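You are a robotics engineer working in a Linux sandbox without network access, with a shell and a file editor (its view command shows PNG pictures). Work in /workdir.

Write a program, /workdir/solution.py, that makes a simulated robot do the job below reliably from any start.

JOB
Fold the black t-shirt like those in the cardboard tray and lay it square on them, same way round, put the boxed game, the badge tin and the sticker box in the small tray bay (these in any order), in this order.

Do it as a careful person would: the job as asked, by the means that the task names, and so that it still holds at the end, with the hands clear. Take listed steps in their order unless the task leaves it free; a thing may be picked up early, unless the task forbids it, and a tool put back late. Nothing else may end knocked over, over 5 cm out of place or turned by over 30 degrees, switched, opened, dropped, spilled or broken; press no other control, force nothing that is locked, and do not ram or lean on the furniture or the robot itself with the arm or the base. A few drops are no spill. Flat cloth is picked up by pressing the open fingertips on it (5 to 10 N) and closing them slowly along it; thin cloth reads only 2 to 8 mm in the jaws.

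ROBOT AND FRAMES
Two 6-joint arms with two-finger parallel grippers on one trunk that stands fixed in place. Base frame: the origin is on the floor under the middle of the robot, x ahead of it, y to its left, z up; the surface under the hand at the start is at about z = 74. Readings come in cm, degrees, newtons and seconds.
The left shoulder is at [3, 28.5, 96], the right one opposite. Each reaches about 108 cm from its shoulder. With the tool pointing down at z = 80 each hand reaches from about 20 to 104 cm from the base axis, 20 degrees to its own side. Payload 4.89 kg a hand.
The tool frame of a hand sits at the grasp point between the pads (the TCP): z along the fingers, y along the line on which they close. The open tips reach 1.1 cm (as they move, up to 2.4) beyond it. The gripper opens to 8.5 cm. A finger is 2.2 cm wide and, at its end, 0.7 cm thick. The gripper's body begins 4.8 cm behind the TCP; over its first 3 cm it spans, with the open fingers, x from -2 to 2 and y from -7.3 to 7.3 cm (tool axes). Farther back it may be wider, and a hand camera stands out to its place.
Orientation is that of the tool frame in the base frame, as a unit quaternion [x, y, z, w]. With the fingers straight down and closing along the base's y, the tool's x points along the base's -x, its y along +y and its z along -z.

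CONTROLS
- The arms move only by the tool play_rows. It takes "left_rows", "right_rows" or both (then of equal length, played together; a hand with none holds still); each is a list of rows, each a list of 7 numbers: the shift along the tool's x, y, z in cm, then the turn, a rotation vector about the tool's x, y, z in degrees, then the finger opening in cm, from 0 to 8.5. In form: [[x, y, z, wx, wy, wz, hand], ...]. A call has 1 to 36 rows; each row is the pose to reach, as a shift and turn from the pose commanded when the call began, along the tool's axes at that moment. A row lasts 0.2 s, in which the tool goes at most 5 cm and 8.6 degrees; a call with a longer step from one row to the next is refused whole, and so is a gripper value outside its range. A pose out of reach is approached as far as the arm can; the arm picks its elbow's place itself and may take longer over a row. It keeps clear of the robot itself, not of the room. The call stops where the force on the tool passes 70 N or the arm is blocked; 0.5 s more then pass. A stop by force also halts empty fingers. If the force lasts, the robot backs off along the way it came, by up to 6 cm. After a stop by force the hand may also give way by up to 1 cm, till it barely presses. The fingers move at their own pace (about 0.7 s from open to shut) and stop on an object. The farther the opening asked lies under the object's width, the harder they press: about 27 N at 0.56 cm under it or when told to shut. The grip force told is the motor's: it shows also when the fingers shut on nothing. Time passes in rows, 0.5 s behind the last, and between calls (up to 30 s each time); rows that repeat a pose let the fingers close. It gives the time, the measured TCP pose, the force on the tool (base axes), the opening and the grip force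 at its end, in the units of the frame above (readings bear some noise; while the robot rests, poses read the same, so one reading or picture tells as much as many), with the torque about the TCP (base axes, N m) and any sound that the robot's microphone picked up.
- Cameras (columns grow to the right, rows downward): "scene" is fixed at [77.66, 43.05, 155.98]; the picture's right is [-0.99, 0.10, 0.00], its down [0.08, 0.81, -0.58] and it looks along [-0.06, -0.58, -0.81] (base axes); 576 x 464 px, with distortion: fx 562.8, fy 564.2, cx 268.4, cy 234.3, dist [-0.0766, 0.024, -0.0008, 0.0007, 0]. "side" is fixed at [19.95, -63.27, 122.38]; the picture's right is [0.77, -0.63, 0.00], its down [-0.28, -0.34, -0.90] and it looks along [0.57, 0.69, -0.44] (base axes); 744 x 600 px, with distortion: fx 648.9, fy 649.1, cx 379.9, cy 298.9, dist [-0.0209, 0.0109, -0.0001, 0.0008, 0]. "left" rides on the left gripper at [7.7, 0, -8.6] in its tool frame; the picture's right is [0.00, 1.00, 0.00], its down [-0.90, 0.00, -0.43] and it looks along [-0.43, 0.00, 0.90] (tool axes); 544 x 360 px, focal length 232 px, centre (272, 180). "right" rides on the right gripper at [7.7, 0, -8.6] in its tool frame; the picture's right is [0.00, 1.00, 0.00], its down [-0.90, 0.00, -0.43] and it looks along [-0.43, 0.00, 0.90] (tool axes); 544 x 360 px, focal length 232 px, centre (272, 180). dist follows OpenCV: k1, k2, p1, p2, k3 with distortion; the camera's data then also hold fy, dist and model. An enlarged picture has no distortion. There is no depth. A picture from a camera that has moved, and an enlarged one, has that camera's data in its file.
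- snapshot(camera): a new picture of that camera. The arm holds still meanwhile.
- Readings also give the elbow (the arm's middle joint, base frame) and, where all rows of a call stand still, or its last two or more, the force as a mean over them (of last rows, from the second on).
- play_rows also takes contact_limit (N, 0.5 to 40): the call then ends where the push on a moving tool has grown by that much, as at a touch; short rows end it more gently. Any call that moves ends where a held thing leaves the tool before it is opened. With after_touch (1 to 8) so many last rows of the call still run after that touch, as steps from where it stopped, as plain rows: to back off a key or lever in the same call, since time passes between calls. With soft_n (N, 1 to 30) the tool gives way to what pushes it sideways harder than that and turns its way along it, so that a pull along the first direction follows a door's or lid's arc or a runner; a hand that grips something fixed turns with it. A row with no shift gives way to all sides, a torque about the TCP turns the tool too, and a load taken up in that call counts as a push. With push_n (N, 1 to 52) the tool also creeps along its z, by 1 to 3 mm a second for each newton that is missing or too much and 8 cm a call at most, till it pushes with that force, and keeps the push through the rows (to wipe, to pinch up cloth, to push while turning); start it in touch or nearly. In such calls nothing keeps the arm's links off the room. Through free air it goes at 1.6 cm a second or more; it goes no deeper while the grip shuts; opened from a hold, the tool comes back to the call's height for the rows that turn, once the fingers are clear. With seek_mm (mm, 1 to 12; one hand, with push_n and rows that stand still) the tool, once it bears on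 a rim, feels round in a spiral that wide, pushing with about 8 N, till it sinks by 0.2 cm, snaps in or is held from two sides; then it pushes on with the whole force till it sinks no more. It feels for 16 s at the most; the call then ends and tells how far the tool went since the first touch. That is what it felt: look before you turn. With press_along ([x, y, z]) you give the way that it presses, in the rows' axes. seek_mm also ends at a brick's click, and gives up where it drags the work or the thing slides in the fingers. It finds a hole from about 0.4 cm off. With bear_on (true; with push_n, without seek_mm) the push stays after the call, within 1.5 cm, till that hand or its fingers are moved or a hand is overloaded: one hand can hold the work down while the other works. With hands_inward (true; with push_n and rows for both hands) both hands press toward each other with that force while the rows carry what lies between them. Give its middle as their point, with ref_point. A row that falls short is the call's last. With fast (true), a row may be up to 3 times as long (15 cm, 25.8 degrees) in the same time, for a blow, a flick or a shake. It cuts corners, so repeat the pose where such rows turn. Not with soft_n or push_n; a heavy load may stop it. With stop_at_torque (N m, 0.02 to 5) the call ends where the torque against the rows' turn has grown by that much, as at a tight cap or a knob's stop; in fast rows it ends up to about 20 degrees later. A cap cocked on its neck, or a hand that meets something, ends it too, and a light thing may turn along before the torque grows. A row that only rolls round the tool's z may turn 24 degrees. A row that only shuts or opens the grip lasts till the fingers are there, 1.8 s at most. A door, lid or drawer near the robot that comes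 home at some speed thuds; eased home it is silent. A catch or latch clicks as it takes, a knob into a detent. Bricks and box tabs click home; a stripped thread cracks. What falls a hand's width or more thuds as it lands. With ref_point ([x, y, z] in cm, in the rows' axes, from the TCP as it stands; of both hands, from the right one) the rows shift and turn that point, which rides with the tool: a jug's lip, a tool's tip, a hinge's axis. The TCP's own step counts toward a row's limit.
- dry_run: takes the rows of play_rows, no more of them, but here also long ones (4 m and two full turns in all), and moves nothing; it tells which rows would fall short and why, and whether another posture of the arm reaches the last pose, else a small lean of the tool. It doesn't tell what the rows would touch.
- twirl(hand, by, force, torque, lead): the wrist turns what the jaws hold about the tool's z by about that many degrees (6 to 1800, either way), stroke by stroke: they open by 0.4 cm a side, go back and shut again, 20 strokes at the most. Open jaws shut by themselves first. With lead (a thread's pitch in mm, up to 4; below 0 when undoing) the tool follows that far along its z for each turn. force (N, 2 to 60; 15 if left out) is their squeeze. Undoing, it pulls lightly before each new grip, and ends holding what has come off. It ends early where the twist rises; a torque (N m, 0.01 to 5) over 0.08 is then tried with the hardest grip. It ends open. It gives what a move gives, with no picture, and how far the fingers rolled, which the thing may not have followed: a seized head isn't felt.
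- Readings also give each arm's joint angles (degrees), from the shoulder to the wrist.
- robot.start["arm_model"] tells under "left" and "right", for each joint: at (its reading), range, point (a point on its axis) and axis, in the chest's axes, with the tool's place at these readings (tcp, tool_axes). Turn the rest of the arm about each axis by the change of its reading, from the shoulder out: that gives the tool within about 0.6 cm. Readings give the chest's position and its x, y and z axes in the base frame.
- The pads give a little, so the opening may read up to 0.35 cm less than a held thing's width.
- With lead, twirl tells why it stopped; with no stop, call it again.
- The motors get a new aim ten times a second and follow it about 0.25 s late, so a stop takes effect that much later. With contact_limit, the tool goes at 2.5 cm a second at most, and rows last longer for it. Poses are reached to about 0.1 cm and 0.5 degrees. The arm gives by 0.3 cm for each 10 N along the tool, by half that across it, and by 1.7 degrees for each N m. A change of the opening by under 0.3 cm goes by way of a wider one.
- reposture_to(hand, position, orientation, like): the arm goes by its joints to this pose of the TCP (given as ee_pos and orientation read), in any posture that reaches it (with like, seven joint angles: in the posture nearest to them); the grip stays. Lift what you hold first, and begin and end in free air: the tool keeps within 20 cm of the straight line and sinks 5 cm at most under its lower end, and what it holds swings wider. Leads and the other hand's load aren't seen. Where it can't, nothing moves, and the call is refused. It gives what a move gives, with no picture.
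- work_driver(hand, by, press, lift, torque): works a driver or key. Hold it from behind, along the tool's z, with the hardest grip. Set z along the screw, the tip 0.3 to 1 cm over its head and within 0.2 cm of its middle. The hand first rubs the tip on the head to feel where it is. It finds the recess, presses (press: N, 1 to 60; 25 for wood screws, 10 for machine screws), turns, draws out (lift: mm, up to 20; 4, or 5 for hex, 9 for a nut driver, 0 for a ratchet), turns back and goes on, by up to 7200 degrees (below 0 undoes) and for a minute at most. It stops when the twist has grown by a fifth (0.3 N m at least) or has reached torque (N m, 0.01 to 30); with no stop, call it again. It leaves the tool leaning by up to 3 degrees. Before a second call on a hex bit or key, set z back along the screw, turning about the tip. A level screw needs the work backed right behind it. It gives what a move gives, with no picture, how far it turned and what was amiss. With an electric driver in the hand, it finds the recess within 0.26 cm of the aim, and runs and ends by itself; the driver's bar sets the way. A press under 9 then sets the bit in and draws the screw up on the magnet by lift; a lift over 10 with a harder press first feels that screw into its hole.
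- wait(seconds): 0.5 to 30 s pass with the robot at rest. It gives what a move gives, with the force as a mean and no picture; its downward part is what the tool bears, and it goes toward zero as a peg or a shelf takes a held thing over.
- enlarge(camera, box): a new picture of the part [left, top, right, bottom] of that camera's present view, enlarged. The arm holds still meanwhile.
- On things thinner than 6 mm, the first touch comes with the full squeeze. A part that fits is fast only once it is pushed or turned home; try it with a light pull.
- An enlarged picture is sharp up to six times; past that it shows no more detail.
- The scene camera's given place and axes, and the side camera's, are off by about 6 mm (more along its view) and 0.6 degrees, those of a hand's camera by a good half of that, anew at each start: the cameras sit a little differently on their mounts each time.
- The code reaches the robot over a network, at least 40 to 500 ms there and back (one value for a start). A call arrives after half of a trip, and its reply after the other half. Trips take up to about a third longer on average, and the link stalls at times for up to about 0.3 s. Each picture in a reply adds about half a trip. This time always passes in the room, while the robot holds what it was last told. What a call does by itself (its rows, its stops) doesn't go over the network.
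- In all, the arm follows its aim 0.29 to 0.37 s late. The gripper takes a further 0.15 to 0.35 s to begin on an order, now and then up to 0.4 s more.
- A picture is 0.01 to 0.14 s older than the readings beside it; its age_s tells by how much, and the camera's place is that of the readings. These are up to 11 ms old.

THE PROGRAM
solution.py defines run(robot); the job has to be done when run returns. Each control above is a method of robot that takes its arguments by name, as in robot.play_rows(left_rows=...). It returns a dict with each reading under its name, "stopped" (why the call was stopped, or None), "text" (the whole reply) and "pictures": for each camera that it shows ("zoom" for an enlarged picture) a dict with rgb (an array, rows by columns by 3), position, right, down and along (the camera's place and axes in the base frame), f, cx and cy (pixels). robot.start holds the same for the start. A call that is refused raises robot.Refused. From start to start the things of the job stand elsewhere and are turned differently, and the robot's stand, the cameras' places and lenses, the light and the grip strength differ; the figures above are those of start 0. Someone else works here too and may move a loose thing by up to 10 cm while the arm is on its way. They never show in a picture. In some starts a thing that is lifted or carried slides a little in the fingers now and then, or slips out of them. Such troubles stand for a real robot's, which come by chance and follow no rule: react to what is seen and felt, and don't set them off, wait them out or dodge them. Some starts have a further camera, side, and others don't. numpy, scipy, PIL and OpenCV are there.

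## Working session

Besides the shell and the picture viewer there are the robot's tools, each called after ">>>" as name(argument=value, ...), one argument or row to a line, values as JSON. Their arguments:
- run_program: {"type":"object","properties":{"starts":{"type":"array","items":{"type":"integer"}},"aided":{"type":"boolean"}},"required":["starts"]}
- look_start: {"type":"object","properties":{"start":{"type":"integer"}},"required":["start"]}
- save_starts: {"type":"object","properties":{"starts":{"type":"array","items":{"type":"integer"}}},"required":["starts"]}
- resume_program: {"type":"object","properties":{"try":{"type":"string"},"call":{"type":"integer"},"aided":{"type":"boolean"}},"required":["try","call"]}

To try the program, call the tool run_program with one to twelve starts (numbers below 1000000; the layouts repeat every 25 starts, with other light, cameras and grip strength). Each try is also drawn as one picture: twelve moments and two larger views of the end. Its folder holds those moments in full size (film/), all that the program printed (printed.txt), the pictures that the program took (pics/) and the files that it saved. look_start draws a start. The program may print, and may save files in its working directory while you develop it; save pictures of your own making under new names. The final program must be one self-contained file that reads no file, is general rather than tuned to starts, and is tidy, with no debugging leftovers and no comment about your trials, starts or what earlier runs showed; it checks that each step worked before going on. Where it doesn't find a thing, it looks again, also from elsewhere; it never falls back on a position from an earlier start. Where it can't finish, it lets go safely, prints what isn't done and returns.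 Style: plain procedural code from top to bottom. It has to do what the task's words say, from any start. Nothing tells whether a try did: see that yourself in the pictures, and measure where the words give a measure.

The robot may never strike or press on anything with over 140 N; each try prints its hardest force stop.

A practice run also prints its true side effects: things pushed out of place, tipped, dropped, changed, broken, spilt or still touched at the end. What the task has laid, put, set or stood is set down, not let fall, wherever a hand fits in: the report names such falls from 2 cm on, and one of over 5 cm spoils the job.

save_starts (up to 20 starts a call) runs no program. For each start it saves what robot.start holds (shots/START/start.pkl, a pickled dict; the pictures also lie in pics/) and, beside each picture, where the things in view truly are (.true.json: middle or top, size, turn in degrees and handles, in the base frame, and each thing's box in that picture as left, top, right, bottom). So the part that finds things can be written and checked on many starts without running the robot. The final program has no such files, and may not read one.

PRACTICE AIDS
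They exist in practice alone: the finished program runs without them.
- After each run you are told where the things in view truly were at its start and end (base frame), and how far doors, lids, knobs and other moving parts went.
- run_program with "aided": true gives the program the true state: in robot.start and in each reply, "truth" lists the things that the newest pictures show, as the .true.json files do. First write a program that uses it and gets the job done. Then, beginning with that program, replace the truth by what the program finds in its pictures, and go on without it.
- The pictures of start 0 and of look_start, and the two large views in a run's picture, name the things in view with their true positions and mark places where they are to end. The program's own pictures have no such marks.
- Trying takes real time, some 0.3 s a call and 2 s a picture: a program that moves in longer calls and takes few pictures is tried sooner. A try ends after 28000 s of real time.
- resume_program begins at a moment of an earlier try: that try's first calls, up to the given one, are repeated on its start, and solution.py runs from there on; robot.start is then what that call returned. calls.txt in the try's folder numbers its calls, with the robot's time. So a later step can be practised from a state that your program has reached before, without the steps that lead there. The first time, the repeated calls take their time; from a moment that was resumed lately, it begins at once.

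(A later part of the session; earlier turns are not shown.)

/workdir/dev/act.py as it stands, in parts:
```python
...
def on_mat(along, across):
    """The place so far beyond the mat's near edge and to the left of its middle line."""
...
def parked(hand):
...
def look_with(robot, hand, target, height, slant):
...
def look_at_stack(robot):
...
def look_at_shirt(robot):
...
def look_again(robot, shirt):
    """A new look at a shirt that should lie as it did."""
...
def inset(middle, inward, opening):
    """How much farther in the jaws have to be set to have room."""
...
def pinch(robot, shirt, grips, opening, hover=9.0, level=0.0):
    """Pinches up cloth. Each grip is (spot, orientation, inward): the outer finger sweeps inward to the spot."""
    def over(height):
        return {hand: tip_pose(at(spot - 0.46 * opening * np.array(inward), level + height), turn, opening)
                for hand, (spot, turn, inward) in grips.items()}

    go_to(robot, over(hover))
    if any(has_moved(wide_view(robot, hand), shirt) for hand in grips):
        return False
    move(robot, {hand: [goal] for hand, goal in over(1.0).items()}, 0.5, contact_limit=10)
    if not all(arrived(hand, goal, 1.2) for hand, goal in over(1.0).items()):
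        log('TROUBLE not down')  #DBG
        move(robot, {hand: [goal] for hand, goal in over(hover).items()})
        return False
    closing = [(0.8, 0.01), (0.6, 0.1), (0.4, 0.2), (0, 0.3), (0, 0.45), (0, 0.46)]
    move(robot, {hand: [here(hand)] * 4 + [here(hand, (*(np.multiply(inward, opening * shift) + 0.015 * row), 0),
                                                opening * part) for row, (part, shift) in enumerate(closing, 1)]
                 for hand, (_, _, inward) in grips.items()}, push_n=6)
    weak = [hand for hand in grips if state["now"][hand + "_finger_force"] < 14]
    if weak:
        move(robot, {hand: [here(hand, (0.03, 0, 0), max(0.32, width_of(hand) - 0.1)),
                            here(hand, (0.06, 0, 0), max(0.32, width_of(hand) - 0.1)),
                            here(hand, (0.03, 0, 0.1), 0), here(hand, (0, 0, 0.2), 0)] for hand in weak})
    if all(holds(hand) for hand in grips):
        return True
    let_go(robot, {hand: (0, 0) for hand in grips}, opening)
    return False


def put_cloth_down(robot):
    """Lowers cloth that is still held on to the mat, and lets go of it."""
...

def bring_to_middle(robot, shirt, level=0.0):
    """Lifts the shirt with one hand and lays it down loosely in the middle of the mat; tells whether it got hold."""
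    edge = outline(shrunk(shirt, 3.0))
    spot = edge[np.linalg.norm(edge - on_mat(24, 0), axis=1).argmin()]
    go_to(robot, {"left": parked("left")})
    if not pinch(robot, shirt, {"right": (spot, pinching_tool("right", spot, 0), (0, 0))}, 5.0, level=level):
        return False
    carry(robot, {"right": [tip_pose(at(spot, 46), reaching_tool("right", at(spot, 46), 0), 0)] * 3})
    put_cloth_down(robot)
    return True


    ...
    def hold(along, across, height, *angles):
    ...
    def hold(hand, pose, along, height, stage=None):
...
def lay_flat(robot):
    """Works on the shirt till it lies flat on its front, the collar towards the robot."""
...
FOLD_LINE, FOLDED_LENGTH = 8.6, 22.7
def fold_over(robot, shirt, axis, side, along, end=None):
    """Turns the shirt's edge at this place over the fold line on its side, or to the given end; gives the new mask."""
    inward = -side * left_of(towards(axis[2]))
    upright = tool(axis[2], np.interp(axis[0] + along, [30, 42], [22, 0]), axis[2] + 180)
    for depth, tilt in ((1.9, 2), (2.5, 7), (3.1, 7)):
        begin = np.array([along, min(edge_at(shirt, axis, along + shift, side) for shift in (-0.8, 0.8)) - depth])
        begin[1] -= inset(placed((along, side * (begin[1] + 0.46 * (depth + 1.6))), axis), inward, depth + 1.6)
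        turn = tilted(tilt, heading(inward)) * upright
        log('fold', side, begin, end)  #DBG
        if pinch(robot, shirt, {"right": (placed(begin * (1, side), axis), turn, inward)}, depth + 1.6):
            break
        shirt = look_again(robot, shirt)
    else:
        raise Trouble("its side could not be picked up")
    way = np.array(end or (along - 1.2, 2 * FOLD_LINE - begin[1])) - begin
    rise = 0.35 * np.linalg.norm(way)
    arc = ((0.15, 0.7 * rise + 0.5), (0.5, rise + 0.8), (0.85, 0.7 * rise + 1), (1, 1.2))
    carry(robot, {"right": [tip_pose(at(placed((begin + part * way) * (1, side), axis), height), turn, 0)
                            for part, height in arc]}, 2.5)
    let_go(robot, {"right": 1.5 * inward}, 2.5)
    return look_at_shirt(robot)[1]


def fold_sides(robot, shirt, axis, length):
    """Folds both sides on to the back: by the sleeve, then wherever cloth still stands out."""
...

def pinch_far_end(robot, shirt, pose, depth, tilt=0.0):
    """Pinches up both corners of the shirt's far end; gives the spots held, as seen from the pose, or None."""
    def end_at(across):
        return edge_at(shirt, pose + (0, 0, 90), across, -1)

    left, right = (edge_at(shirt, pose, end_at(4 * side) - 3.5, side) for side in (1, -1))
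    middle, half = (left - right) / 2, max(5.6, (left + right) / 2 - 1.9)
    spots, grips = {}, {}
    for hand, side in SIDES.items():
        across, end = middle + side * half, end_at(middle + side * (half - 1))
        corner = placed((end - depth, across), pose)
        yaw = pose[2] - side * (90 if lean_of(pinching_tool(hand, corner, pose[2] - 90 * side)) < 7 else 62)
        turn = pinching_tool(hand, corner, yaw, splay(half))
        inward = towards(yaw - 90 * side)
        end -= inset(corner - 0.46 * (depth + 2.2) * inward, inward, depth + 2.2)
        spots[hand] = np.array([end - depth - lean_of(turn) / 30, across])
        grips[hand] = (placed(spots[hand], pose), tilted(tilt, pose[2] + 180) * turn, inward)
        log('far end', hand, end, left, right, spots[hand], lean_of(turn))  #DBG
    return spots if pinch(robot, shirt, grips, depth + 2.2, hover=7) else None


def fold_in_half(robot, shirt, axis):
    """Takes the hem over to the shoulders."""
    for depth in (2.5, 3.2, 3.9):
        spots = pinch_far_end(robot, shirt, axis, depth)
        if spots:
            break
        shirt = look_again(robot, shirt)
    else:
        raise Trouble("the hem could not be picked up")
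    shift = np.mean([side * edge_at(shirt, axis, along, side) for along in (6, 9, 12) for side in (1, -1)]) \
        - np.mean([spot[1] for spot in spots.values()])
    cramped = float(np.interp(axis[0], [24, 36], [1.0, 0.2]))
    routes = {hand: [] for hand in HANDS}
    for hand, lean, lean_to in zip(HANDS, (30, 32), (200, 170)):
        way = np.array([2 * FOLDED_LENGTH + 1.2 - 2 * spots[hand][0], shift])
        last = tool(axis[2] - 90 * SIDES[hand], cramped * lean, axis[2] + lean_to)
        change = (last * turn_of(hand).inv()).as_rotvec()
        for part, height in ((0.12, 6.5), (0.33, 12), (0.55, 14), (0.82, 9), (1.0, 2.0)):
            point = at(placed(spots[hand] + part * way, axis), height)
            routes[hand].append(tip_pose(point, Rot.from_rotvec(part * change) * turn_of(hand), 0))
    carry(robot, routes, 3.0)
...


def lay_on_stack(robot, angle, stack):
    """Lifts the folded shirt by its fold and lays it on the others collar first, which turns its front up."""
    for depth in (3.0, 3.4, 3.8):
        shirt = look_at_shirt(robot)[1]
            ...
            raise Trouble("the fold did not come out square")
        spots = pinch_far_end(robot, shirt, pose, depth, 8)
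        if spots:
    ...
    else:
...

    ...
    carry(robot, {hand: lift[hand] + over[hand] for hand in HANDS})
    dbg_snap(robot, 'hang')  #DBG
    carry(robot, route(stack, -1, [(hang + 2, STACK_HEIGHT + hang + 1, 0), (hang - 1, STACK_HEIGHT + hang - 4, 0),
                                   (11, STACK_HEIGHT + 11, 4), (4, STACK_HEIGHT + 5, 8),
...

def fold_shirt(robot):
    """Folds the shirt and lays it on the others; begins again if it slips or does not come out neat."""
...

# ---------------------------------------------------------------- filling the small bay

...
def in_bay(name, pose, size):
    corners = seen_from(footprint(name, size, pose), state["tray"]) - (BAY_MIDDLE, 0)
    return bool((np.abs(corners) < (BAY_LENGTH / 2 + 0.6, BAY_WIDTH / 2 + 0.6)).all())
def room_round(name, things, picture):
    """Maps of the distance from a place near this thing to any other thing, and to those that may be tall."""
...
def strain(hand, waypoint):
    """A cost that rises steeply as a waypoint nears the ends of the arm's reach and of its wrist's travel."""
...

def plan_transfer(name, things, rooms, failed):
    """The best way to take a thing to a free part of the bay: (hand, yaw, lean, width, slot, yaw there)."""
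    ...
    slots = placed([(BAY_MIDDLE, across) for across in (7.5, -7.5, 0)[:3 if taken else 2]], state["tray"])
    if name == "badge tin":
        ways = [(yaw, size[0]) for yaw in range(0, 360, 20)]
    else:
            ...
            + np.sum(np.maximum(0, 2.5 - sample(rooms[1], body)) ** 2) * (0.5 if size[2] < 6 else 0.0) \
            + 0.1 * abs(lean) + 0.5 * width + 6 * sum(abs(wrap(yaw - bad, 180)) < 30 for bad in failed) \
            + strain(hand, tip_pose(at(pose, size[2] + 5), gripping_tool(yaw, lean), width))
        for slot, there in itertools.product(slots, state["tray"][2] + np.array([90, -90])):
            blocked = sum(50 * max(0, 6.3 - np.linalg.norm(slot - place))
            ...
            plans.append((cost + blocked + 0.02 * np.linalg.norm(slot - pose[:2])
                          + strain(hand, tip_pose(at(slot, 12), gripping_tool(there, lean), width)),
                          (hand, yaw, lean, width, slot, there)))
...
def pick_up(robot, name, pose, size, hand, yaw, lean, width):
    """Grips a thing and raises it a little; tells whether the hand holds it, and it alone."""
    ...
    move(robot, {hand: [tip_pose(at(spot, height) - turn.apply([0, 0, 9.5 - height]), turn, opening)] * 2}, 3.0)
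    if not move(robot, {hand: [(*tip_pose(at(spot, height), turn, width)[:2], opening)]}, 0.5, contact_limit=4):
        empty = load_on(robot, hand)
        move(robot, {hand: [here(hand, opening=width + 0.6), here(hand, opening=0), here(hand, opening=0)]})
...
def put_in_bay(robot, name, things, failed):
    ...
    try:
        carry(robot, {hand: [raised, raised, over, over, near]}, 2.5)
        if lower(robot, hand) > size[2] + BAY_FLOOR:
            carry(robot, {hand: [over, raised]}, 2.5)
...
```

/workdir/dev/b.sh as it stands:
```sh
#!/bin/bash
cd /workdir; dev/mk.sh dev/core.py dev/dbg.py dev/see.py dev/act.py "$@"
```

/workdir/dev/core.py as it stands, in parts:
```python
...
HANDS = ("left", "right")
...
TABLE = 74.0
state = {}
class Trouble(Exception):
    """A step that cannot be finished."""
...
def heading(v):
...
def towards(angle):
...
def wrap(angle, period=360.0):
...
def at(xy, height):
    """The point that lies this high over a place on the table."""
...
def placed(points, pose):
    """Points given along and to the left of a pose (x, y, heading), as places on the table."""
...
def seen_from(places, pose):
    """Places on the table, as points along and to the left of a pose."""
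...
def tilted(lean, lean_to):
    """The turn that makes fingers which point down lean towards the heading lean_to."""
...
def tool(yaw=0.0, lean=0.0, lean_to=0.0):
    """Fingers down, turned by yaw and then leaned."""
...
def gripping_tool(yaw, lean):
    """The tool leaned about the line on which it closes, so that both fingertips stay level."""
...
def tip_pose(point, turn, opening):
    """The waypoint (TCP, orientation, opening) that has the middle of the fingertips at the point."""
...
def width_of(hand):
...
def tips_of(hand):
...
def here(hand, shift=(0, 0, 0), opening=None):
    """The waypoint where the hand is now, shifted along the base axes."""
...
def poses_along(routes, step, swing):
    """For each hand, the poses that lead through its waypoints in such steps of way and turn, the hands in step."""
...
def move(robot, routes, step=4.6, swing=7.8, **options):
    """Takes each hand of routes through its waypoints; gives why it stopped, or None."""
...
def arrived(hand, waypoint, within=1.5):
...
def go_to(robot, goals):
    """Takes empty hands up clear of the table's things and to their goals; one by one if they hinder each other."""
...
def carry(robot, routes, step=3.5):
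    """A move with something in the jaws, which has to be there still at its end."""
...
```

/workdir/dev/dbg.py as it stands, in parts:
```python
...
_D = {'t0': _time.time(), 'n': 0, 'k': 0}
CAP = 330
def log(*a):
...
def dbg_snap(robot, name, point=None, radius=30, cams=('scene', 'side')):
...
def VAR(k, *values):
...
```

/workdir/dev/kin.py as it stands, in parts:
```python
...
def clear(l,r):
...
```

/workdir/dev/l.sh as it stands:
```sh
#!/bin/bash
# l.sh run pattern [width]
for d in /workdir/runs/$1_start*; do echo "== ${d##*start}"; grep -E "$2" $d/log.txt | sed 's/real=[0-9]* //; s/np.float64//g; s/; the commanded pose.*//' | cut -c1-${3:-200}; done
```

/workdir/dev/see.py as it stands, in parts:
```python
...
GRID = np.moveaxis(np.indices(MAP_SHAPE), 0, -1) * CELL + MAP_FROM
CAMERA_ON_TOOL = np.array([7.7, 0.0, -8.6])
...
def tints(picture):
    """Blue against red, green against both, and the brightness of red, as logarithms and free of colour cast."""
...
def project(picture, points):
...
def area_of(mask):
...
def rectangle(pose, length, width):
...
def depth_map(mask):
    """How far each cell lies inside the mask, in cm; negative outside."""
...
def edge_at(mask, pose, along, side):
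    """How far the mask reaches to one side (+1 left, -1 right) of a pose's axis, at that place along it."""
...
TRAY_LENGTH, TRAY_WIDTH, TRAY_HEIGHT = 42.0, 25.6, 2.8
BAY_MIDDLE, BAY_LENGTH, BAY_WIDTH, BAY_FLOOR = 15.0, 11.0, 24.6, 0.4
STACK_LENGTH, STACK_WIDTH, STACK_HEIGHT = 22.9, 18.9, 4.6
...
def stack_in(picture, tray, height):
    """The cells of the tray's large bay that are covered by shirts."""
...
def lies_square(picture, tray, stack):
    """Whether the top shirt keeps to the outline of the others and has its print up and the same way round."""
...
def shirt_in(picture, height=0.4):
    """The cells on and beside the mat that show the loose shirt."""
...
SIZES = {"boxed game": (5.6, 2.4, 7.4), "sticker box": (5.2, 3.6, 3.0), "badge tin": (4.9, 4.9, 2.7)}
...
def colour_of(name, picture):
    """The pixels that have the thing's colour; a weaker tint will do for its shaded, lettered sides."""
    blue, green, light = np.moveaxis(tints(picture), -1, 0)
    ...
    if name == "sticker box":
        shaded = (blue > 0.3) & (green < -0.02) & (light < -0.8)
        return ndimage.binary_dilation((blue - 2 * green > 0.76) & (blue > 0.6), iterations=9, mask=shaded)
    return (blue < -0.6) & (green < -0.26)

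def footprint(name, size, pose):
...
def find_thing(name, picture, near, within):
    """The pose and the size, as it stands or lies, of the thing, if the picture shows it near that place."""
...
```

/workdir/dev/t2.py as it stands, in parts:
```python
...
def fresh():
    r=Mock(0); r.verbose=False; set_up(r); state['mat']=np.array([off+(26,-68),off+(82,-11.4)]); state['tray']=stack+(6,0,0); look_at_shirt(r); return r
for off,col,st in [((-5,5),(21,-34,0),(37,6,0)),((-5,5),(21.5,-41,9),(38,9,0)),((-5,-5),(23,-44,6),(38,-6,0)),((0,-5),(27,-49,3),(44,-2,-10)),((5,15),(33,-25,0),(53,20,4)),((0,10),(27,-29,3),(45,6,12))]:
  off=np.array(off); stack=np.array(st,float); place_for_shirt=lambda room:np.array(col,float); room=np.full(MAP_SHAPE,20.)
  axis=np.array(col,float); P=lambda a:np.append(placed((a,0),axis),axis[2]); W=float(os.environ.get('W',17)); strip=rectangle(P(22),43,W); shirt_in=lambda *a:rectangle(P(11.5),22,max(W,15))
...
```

View /workdir/view/out.png

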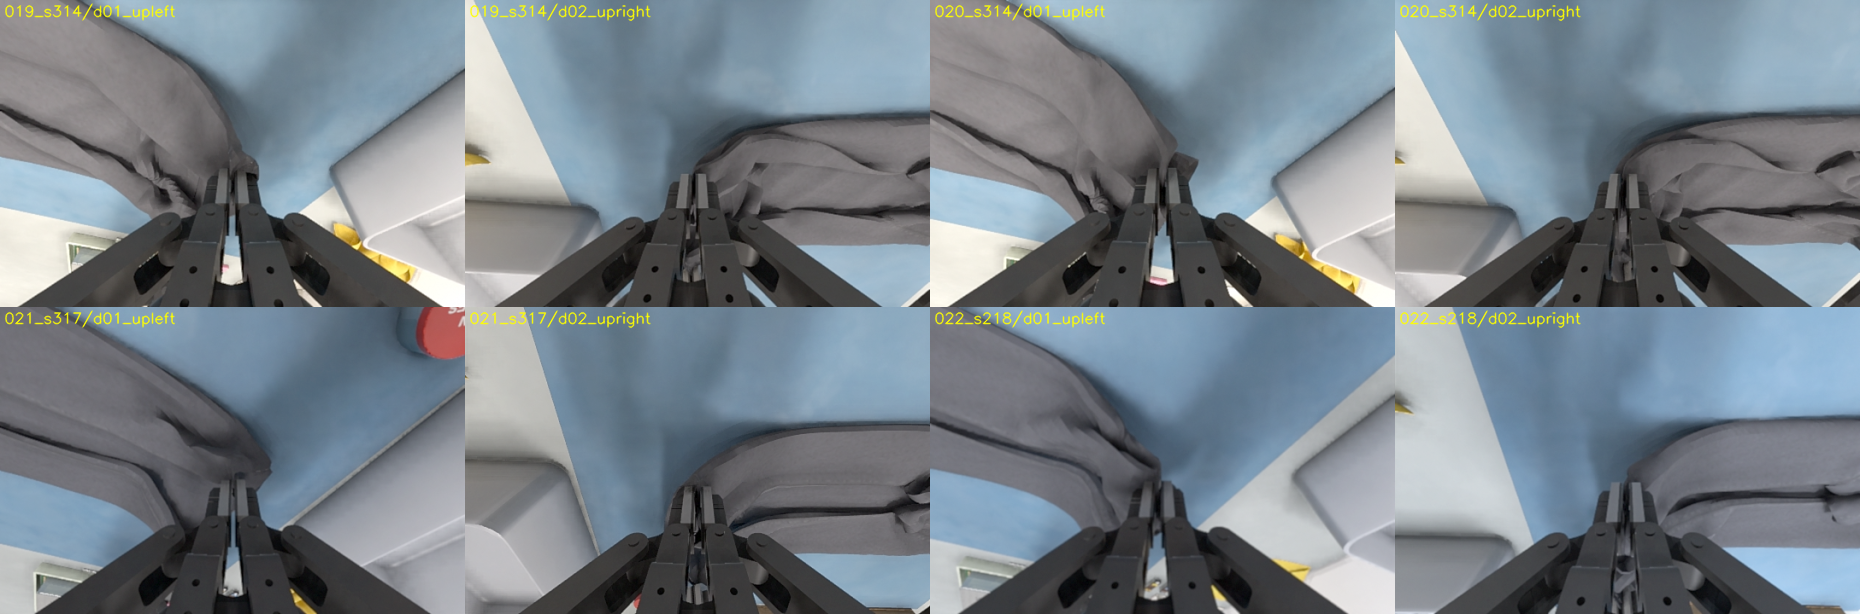

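```bash
cd /workdir && python3 - <<'E'
s=open('dev/act.py').read()
def rep(a,b):
    global s
    assert s.count(a)>=1,a
    s=s.replace(a,b)
a=s.index("    upright = tool(axis[2]"); b=s.index("        shirt = look_again(robot, shirt)\n    else:\n        raise Trouble(\"its side")
s=s[:a]+'''    turn = tilted(2, heading(inward)) * gripping_tool(axis[2], np.interp(axis[0] + along, [30, 42], [-22, 0]))
    for depth, opening, sweep in ((1.9, 3.5, 1.6), (2.0, 4.5, 0), (3.0, 5.0, 0)):
        begin = np.array([along, min(edge_at(shirt, axis, along + shift, side) for shift in (-0.8, 0.8)) - depth])
        begin[1] -= inset(placed(begin * (1, side), axis) - sweep * inward, inward, opening)
        log('fold', side, begin, end)  #DBG
        if pinch(robot, shirt, {"right": (placed(begin * (1, side), axis), turn, sweep * inward)}, opening):
            break
'''+s[b:]
rep('''    """Pinches up cloth. Each grip is (spot, orientation, inward): the outer finger sweeps inward to the spot."""
    def over(height):
        return {hand: tip_pose(at(spot - 0.46 * opening * np.array(inward), level + height), turn, opening)
                for hand, (spot, turn, inward) in grips.items()}
''','''    """Pinches up cloth. Each grip is (spot, orientation, sweep): the hand goes by the sweep to the spot as it shuts."""
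    def over(height):
        return {hand: tip_pose(at(spot - sweep, level + height), turn, opening)
                for hand, (spot, turn, sweep) in grips.items()}
''')
a=s.index("    closing = ["); b=s.index("    weak = [")
s=s[:a]+'''    closing = [(0.8, 0.02), (0.6, 0.22), (0.4, 0.43), (0, 0.65), (0, 0.98), (0, 1.0)]
    move(robot, {hand: [here(hand)] * 4 + [here(hand, (*(np.multiply(sweep, swept) + 0.015 * row), 0), opening * part)
                                           for row, (part, swept) in enumerate(closing, 1)]
                 for hand, (_, _, sweep) in grips.items()}, push_n=6)
'''+s[b:]
rep("def pinch_far_end(robot, shirt, pose, depth, tilt=0.0):","def pinch_far_end(robot, shirt, pose, depth, opening, sweep=0.0, tilt=0.0):")
rep("inset(corner - 0.46 * (depth + 2.2) * inward, inward, depth + 2.2)","inset(corner - sweep * inward, inward, opening)")
rep("pose[2] + 180) * turn, inward)","pose[2] + 180) * turn, sweep * inward)")
rep("grips, depth + 2.2, hover=7)","grips, opening, hover=7)")
rep('''    for depth in (2.5, 3.2, 3.9):
        spots = pinch_far_end(robot, shirt, axis, depth)''','''    for depth, opening in ((1.0, 4.5), (2.0, 5.0), (2.8, 5.4)):
        spots = pinch_far_end(robot, shirt, axis, depth, opening)''')
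rep("2 * FOLDED_LENGTH + 1.2 - 2","2 * FOLDED_LENGTH + 3.4 - 2")
rep("    for depth in (3.0, 3.4, 3.8):","    for depth, opening, sweep in ((3.0, 5.2, 2.4), (3.0, 5.8, 1.6), (2.0, 6.0, 0)):")
rep("pose, depth, 8)","pose, depth, opening, sweep, 8)")
open('dev/act.py','w').write(s)
t=open('dev/t2.py').read()
t=t.replace("place_for_shirt=lambda room:","place_for_shirt=lambda:").replace(",room)",")").replace(",room,",",").replace("look_at_shirt(r); return r","state['room']=state['gap']=room; look_at_shirt(r); return r")
open('dev/t2.py','w').write(t)
E
dev/b.sh; python3 dev/t2.py | grep -c . ; python3 dev/t2.py rec | grep -B1 '^  ' | cut -c1-150 | head -30; dev/l.sh 014 '^(plan|load)' 60 | awk '/^==/{printf "\n%s ",$2} /^plan/{printf "%s:%s/%s ",$2,$4,substr($5,1,1)} /^load/{printf "(%s) ",$4}'; grep -h -o 'stopped in row.*\|out of reach.\{0,90\}\|sound.*' runs/014_*/log.txt | sed 's/row [0-9]*//g; s/; the comm.*//' | cut -c1-110 | sort | uniq -c | sort -rn | head -12
```

```text
13

303 boxed:3.61/l (0.8) sticker:8.38/l (0.9) badge:8.0/l (1.3) 
308 
310 boxed:8.46/l (1.4) sticker:6.87/l (0.0) badge:6.0/l (0.9) 
312 boxed:3.66/l (1.1) sticker:15.7/l (0.7) badge:6.34/l (0.3) 
313 boxed:3.55/l (0.6) sticker:18.66/l (-0.3) badge:6.41/r (0.0) 
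314 boxed:1.87/l (0.6) sticker:7.61/r (0.1) badge:11.64/r badge:17.66/r (0.5) 
315 boxed:1.99/l (0.5) sticker:5.61/r (0.6) badge:7.12/l (1.2) 
316 boxed:2.02/r (-0.3) sticker:2.64/l (1.4) badge:7.93/l (0.9) 
317 boxed:1.94/r (0.3) sticker:11.41/l (0.8) badge:6.25/r (-0.1) 
319 boxed:2.09/l (0.3) sticker:3.96/r (-0.4) badge:7.0/r (-0.3) 
320 boxed:3.69/l (-0.4) sticker:8.97/l (1.7) badge:3.2/l (0.9) 
321 boxed:2.2/l (-0.5) sticker:2.83/r (0.0) badge:6.28/l (0.1)      33 stopped in  (left hand): the force on the tool changed by as much as was asked
     11 stopped in  (right hand): the force on the tool changed by as much as was asked
      9 out of reach, approached as far as the arm can:  (: the arm would meet the other arm; short 
      1 stopped in  (left hand): the held thing left the tool
      1 stopped in  (left hand): the arm was blocked (arm near the other arm)
```

```bash
cd /workdir && grep -l 'held thing left' runs/014_*/log.txt; grep -v '^PIC' runs/014_start314/log.txt | sed -n '/^plan badge/,$p' | sed 's/real=[0-9]* //; s/np.float64//g' | cut -c1-210 | head -34; grep -h -B3 -A4 'held thing left' runs/014_*/log.txt | sed 's/real=[0-9]* //' | cut -c1-260; grep -c 'would meet' runs/014_*/log.txt | grep -v ':0'
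```

```text
runs/014_start319/log.txt
plan badge tin 11.64 right 180 -10 4.9 [59.47, 10.32] 92.04
[go_to] t=319.1 n=12 l:[45.3, 32.2, 36.1] e0.1 F[-0.8, -0.6, -0.1] w8.52 g0.1 r:[78.5, 16.9, 9.0] e1.3 F[0.6, -0.3, -0.2] w8.52 g0.2 
badge tin 
[go_to] t=322.8 n=13 l:[63.6, 10.8, 35.8] e0.2 F[-0.1, -1.2, 0.0] w8.52 g0.0 r:[45.2, -35.6, 36.1] e0.3 F[0.6, 0.5, 0.5] w8.52 g0.0 
boxed game (0.08, [59.6, 2.4, 91.1], 7.4) (0.11, [59.4, 2.6, 93.5], 7.4) (0.19, [59.3, 2.8, 95.1], 7.4) (0.35, [59.6, 2.4, 96.1], 5.6) 
sticker box (0.13, [58.8, 17.5, 182.6], 3.0) (0.16, [58.8, 17.5, 2.6], 3.0) (0.21, [58.7, 17.4, 181.1], 3.6) (0.23, [58.8, 17.5, 180.8], 3.6) 
badge tin (0.07, [76.8, 17.0, 7.4], 2.7) 
[go_to] t=326.0 n=10 l:[72.1, 13.5, 24.0] e0.1 F[0.0, -0.4, 0.8] w8.52 g0.2 
badge tin (0.02, [77.7, 17.2, 117.9], 2.7) 
plan badge tin 17.66 right 180 -10 4.9 [59.47, 10.32] 92.04
[go_to] t=330.9 n=13 l:[45.3, 31.7, 35.8] e0.4 F[-0.1, -0.2, 0.1] w8.52 g0.0 r:[77.7, 16.9, 9.4] e0.6 F[0.1, 0.1, 0.0] w8.52 g0.1 
badge tin (0.54, [77.8, 16.5, -10.4], 2.7) 
[pick_up] t=333.2 n=2 r:[76.2, 16.5, 9.3] e0.2 F[0.1, -0.3, -0.5] w7.11 g0.0 
[pick_up] t=337.1 n=16 r:[77.8, 16.4, 1.6] e0.2 F[-1.2, 0.1, 0.7] w7.11 g0.0 
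[pick_up] t=342.2 n=3 r:[77.9, 16.4, 1.2] e0.0 F[-0.8, -0.2, 0.2] w4.83 g34.7 
[pick_up] t=343.4 n=2 r:[77.9, 16.4, 2.7] e0.1 F[0.8, -0.1, 0.0] w4.83 g34.4 
load badge tin 0.5 -0.0
[carry] t=350.3 n=22 r:[59.4, 10.2, 5.3] e0.2 F[-0.3, -1.2, 0.2] w4.83 g34.2 
[lower] t=353.8 n=16 r:[59.5, 10.1, 1.6] e1.1 F[-0.4, 0.9, 1.9] w4.83 g33.8 stopped in row 14 (right hand): the force on the tool changed by as much as was asked; the commanded pose now lies on the row's line, 
[let_go] t=356.0 n=5 r:[59.4, 11.1, 9.4] e0.2 F[1.1, 0.4, 0.1] w6.7 g0.0 
[go_to] t=359.2 n=8 l:[63.6, 11.0, 35.7] e0.3 F[-1.2, 0.7, -0.1] w8.52 g0.1 r:[45.1, -35.9, 36.3] e0.4 F[-0.2, 0.5, 0.2] w8.46 g0.0 
boxed game (0.09, [59.7, 2.4, 91.1], 7.4) (0.09, [59.5, 2.6, 93.5], 7.4) (0.17, [59.4, 2.8, 95.1], 7.4) (0.36, [59.6, 2.4, 96.1], 5.6) 
sticker box (0.14, [58.8, 17.5, 182.5], 3.0) (0.17, [58.8, 17.6, 182.5], 3.0) (0.21, [58.7, 17.4, 181.1], 3.6) (0.23, [58.8, 17.5, 0.8], 3.6) 
badge tin (0.05, [59.3, 10.9, 173.8], 2.7) 
[pick_up] t=255.0 n=3 l:[80.0, 9.2, 4.6] e0.0 F[-0.5, -0.7, 0.4] w2.37 g30.9 
[pick_up] t=256.1 n=2 l:[80.1, 9.2, 6.1] e0.1 F[0.6, -0.7, -0.1] w2.37 g30.7 
load boxed game 0.3 0.1
[carry] t=260.8 n=11 l:[68.5, 2.5, 8.7] e0.3 F[-1.0, 0.0, 0.1] w0.0 g22.2 stopped in row 11 (left hand): the held thing left the tool; the commanded pose is now the measured one
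[let_go] t=262.9 n=5 l:[68.7, 2.6, 16.2] e0.3 F[0.1, -0.7, 0.5] w1.77 g0.0 
[go_to] t=265.5 n=7 l:[49.1, 21.1, 36.2] e0.4 F[1.2, 0.2, -0.9] w8.54 g0.1 r:[72.5, -4.7, 35.4] e0.5 F[0.2, 0.0, -0.2] w8.53 g0.0 
PIC 40 look_with
boxed game (0.08, [68.3, 2.8, 84.0], 7.4) (0.09, [68.4, 3.0, 86.1], 7.4) (0.15, [68.1, 2.7, 82.1], 7.4) (0.4, [68.4, 3.0, 81.9], 5.6) 
runs/014_start308/log.txt:9
```

```bash
cd /workdir && ls runs/014_start314/*pick_up.pkl; cat > /tmp/v.py <<'E'
import sys,glob,pickle,numpy as np
sys.path.insert(0,'/workdir/dev'); from montage import montage
for f in ('core','see'): exec(open(f'/workdir/dev/{f}.py').read())
ims=[]
for f in sorted(glob.glob('/workdir/runs/014_start314/*pick_up.pkl'))[-2:]:
    p=pickle.load(open(f,'rb')); im=np.ascontiguousarray(p['rgb'][...,::-1]); m=colour_of('badge tin',p).astype(np.uint8)
    cv2.drawContours(im,cv2.findContours(m,cv2.RETR_LIST,cv2.CHAIN_APPROX_NONE)[0],-1,(255,0,255),1); ims.append(im)
    T=tints(p)
    for a in range(0,360,60):
        c=project(p,at(np.array([77.5,17])+1.9*towards(a),2.7)).astype(int); print(np.round(T[c[1],c[0]],2),end=' ')
    print()
cv2.imwrite('/workdir/view/out.png',np.hstack(ims))
E
python3 /tmp/v.py
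```

```text
runs/014_start314/d40_pick_up.pkl
runs/014_start314/d44_pick_up.pkl
runs/014_start314/d48_pick_up.pkl
runs/014_start314/d52_pick_up.pkl
[-0.45 -0.22  0.15] [-0.32 -0.16  0.27] [-0.37 -0.18  0.25] [-0.52 -0.25  0.25] [-0.71 -0.33  0.13] [-1.03 -0.47 -0.12] 
[-0.88 -0.39  0.02] [-0.33 -0.17  0.29] [-0.29 -0.15  0.29] [-0.46 -0.23  0.3 ] [-0.88 -0.4   0.05] [-1.16 -0.49 -0.03] 
```

View /workdir/view/out.png

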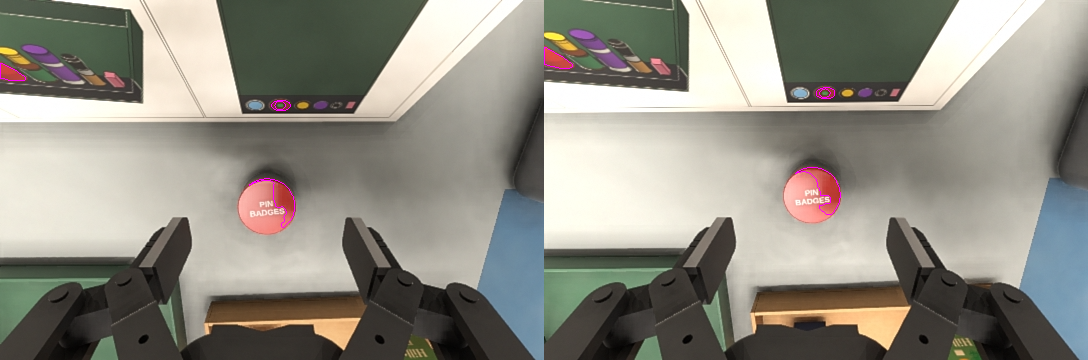

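```bash
cd /workdir && python3 - <<'E'
s=open('dev/see.py').read()
def rep(a,b):
    global s
    assert s.count(a)>=1,a
    s=s.replace(a,b)
rep("    return (blue < -0.6) & (green < -0.26)","    return ndimage.binary_dilation((blue < -0.25) & (green < 0.4 * blue - 0.03), iterations=20,\n                                   mask=(blue < -0.12) & (green < 0.36 * blue - 0.02))")
rep('''        shaded = (blue > 0.3) & (green < -0.02) & (light < -0.8)
''','''        faint = (blue > 0.3) & ((green < -0.02) & (light < -0.8) | (green < -0.08) & (light > -0.3))
''')
rep("iterations=9, mask=shaded)","iterations=14, mask=faint)")
rep("a weaker tint will do for its shaded, lettered sides.","next to them, a tint weakened by shade or glare will do.")
open('dev/see.py','w').write(s)

s=open('dev/act.py').read()
a=s.index("def plan_transfer"); b=s.index('    if name == "badge tin":\n        ways')
s=s[:a]+'''def slots_for(size, placed_things):
    """The three best places in the bay for a thing of this size, each with a cost: near an end, with a gap all round."""
    spans = [seen_from(corners, state["tray"])[:, 1] for corners in placed_things]

    def cost(across):
        gap = min([BAY_WIDTH / 2 - abs(across)] + [max(span.min() - across, across - span.max()) for span in spans]) \\
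            - max(size[:2]) / 2
        return 50 * max(0, 1.0 - gap) ** 2 + 2 * abs(gap - 2.0) - 0.5 * abs(across)

    return [(cost(across), placed((BAY_MIDDLE, across), state["tray"]))
            for across in sorted(np.arange(-9, 9.1, 0.5), key=cost)[:3]]


def plan_transfer(name, things, rooms, failed):
    """The best way to take a thing to a free part of the bay: (hand, yaw, lean, width, slot, yaw there)."""
    pose, size = things[name]
    taken = [footprint(other, *thing) for other, thing in things.items() if other != name and in_bay(other, *thing)]
    slots = slots_for(size, taken)
'''+s[b:]
a=s.index("        for slot, there in itertools.product(slots"); b=s.index("                          + strain(hand, tip_pose(at(slot")
s=s[:a]+'''        for (slot_cost, slot), there in itertools.product(slots, state["tray"][2] + np.array([90, -90])):
            camera = slot - CAMERA_ON_TOOL[0] * towards(there)
            under_camera = sum(np.linalg.norm(camera - corners.mean(axis=0)) < 5 for corners in taken)
            plans.append((cost + slot_cost + 3 * under_camera + 0.02 * np.linalg.norm(slot - pose[:2])
'''+s[b:]
rep("footprint(name, size, pose)","footprint(name, pose, size)")
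rep("+ 6 * sum(abs(wrap(yaw - bad, 180))","+ 9 * sum(abs(wrap(yaw - bad, 180))")
rep('''    if not move(robot, {hand: [(*tip_pose(at(spot, height), turn, width)[:2], opening)]}, 0.5, contact_limit=4):
        empty''','''    if move(robot, {hand: [(*tip_pose(at(spot, height), turn, width)[:2], opening)]}, 0.5, contact_limit=4):
        move(robot, {hand: [here(hand, (0, 0, 0.8))]})
    if tips_of(hand)[2] < TABLE + height + TRAY_HEIGHT:
        empty''')
# cloth on the tray
rep("tip_pose(at(spot - sweep, level + height), turn, opening)\n                for hand, (spot, turn, sweep) in grips.items()}","tip_pose(at(spot - sweep, height), turn, opening) for hand, (spot, turn, sweep) in grips.items()}")
rep("go_to(robot, over(hover))","go_to(robot, over(level + hover))")
rep("    if not all(arrived(hand, goal, 1.2) for","    if not all(arrived(hand, goal, level + 1.2) for")
rep("for hand, goal in over(hover).items()})","for hand, goal in over(level + hover).items()})")
a=s.index("def bring_to_middle"); b=s.index('    go_to(robot, {"left": parked("left")})')
s=s[:a]+'''def bring_to_middle(robot, shirt, level=0.0):
    """Lifts the shirt with one hand and lays it down loosely in the middle of the mat; tells whether it got hold."""
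    depth = depth_map(shirt)
    inner = GRID[depth >= min(3.0, depth.max())]
    spot = inner[np.linalg.norm(inner - on_mat(24, 0), axis=1).argmin()]
'''+s[b:]
a=s.index("def fold_shirt"); b=s.index("# ---------------------------------------------------------------- filling")
s=s[:a]+'''def take_off_tray(robot, stack):
    """Takes the shirt back to the mat if it lies on the tray."""
    for _ in range(3):
        shirt = shirt_in(look_with(robot, "right", on_mat(23, 0), 72, 8))
        if shirt is not None and area_of(shirt) > 180:
            return
        pile = stack_in(look_with(robot, "left", stack[:2], 43, 6), state["tray"], STACK_HEIGHT)
        loose = pile & ~rectangle(stack, STACK_LENGTH + 2, TRAY_WIDTH)
        if shirt is None:
            shirt = loose if area_of(loose) > 40 else rectangle(stack, 10, 10)
        bring_to_middle(robot, shirt, STACK_HEIGHT + 3)


def fold_shirt(robot):
    """Folds the shirt and lays it on the others; begins again if it slips or does not come out neat."""
    for goes_left in (2, 1, 0):
        stack = None
        try:
            shirt, axis, length = lay_flat(robot)
            fold_in_half(robot, fold_sides(robot, shirt, axis, length), axis)
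            stack = look_at_stack(robot)
            lay_on_stack(robot, axis[2], stack)
            if lies_square(look_with(robot, "left", stack[:2], 43, 6), state["tray"], stack):
                if goes_left == 2 and FORCE('unsquare'): raise Trouble('forced')  #DBG
                return
            raise Trouble("it did not come to lie square on the others")
        except Trouble as trouble:
            log('TROUBLE', trouble)  #DBG
            put_cloth_down(robot)
            if state["now"]["t"] > CAP: raise  #DBG
            if not goes_left:
                raise
            print("Beginning the t-shirt again:", trouble)
        if stack is not None:
            take_off_tray(robot, stack)


'''+s[b:]
rep("    dbg_snap(robot, 'hang')  #DBG\n","    dbg_drop(robot, 'packet', HANDS)  #DBG\n    dbg_drop(robot, 'packet1', HANDS[:1])  #DBG\n")
rep('''    try:
        carry(robot, {hand: [raised, raised, over, over, near]}, 2.5)''','''    try:
        dbg_item_drop(robot, name, hand, raised, over)  #DBG
        carry(robot, {hand: [raised, raised, over, over, near]}, 2.5)''')
open('dev/act.py','w').write(s)
s=open('dev/see.py').read()
rep("footprint(name, size, pose)","footprint(name, pose, size)")
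open('dev/see.py','w').write(s)
E
cat >> dev/dbg.py <<'E'
FORCING = True
def FORCE(what):
    if not FORCING or ('f', what) in _D: return False
    _D[('f', what)] = 1
    return VAR(1, 'unsquare', 'packet', 'packet1', 'no', 'no', 'no', 'no', 'no') == what
def dbg_drop(robot, what, hands):
    if FORCE(what):
        move(robot, {h: [here(h, (0, 0, 0), 3), here(h, (0, 0, 1), 3), here(h, (0, 0, 2), 3), here(h, (0, 0, 2), 0)] for h in hands})
        raise Trouble('forced drop')
def dbg_item_drop(robot, name, hand, raised, over):
    if not FORCING or ('f', name) in _D: return
    _D[('f', name)] = 1
    part = VAR(20 + len(name), 0.2, 0.4, 0.5, 0.6, 0.7, 0.9)
    P = poses_along({hand: [raised, raised, over]}, 2.5, 7.8)[hand]
    n = len(poses_along({hand: [raised, raised]}, 2.5, 7.8)[hand]); k = n + int(part * (len(P) - n))
    move(robot, {hand: [raised, raised, P[k], (*P[k][:2], width_of(hand) + 1), (P[k][0] + (0, 0, 1), P[k][1], width_of(hand) + 1)]}, 2.5)
    raise Trouble('forced drop')
E
python3 dev/t5.py '013_*' '009_*'; python3 /tmp/v.py >/dev/null; dev/b.sh; python3 dev/t2.py | grep -c .
cat > dev/t7.py <<'E'
# replay item planning on dumps of unaided runs
import sys,glob,pickle,numpy as np,collections
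for f in ('core','see','act'): exec(open(f'/workdir/dev/{f}.py').read())
out=[]; log=lambda *a: out.append(a); dbg_true=lambda n:''; dbg_save=lambda *a:0
state['base']={'left':np.array([6,42,96.]),'right':np.array([6,-42,96.])}
from multiprocessing import Pool
def one(d):
    things={}; r=d[-3:]; worst=collections.defaultdict(float)
    for l in open(d+'/log.txt').read().split('\n'):
        if l.startswith('PIC'): k,fn=l.split()[1:]
        for n in SIZES:
            if l.startswith(n):
                p=pickle.load(open(f'{d}/d{int(k):02d}_{fn}.pkl','rb')); state.update(mat=p['mat'],tray=p['tray']); out.clear()
                f=find_thing(n,p,*((placed((24,0),p['tray']),40) if fn=='look_with' else (things[n][0][:2],14)))
                worst[n]=max(worst[n],out[0][1][0] if f else 9)
                if f and fn!='pick_up': things[n]=f
                if fn=='look_down_on':
                    pl=plan_transfer(n,things,room_round(n,things,p),[]); r+=f" {n[:3]}:{pl[0][0]}{seen_from(pl[4],p['tray'])[1]:.1f}"
    return r+str([float(v) for v in worst.values()])
for r in Pool(8).map(one,sorted(sum([glob.glob('/workdir/runs/'+p) for p in sys.argv[1:]],[]))): print(r)
E
python3 dev/t7.py '014_*'
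```

```text
('look_down_on', 'badge tin') 15 miss [0.06 0.08 0.09] err [0.32 0.53 0.7 ] wrong size 0
('look_down_on', 'boxed game') 15 miss [0.08 0.09 0.11] err [0.3  0.61 0.65] wrong size 0
('look_down_on', 'sticker box') 15 miss [0.07 0.1  0.15] err [0.22 0.45 0.53] wrong size 0
('look_with', 'badge tin') 60 miss [0.06 0.08 0.09] err [0.37 0.85 1.01] wrong size 0
('look_with', 'boxed game') 60 miss [0.11 0.14 0.23] err [0.4  0.67 0.94] wrong size 0
('look_with', 'sticker box') 60 miss [0.1  0.14 0.16] err [0.4  0.78 0.93] wrong size 0
('pick_up', 'badge tin') 15 miss [0.05 0.09 0.1 ] err [0.31 0.49 0.56] wrong size 0
('pick_up', 'boxed game') 15 miss [0.13 0.16 0.18] err [0.26 0.54 0.75] wrong size 0
('pick_up', 'sticker box') 15 miss [0.08 0.11 0.11] err [0.37 0.52 0.67] wrong size 0
13
303 box:l7.5 sti:l-8.0 bad:l2.0[0.14, 0.09, 0.09]
308[]
310 box:l-7.5 sti:l8.0 bad:l0.5[0.15, 0.13, 0.07]
312 box:l-7.5 sti:l8.0 bad:l-1.5[0.14, 0.12, 0.07]
313 box:l7.5 sti:l-8.0 bad:r-1.5[0.15, 0.14, 0.07]
314 box:l-7.5 sti:r8.0 bad:r1.0 bad:l1.0[0.1, 0.18, 0.08]
315 box:l7.5 sti:r-8.0 bad:l-1.0[0.15, 0.12, 0.07]
316 box:r-7.5 sti:l8.0 bad:l7.5[0.09, 0.1, 0.09]
317 box:r-7.5 sti:l8.0 bad:r-0.5[0.17, 0.12, 0.06]
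319 box:l7.5 sti:l-8.0 bad:r-8.0[0.12, 0.11, 0.08]
320 box:l-7.5 sti:l8.0 bad:l8.0[0.11, 0.12, 0.09]
321 box:l7.5 sti:r-8.0 bad:l0.0[0.12, 0.1, 0.06]
```

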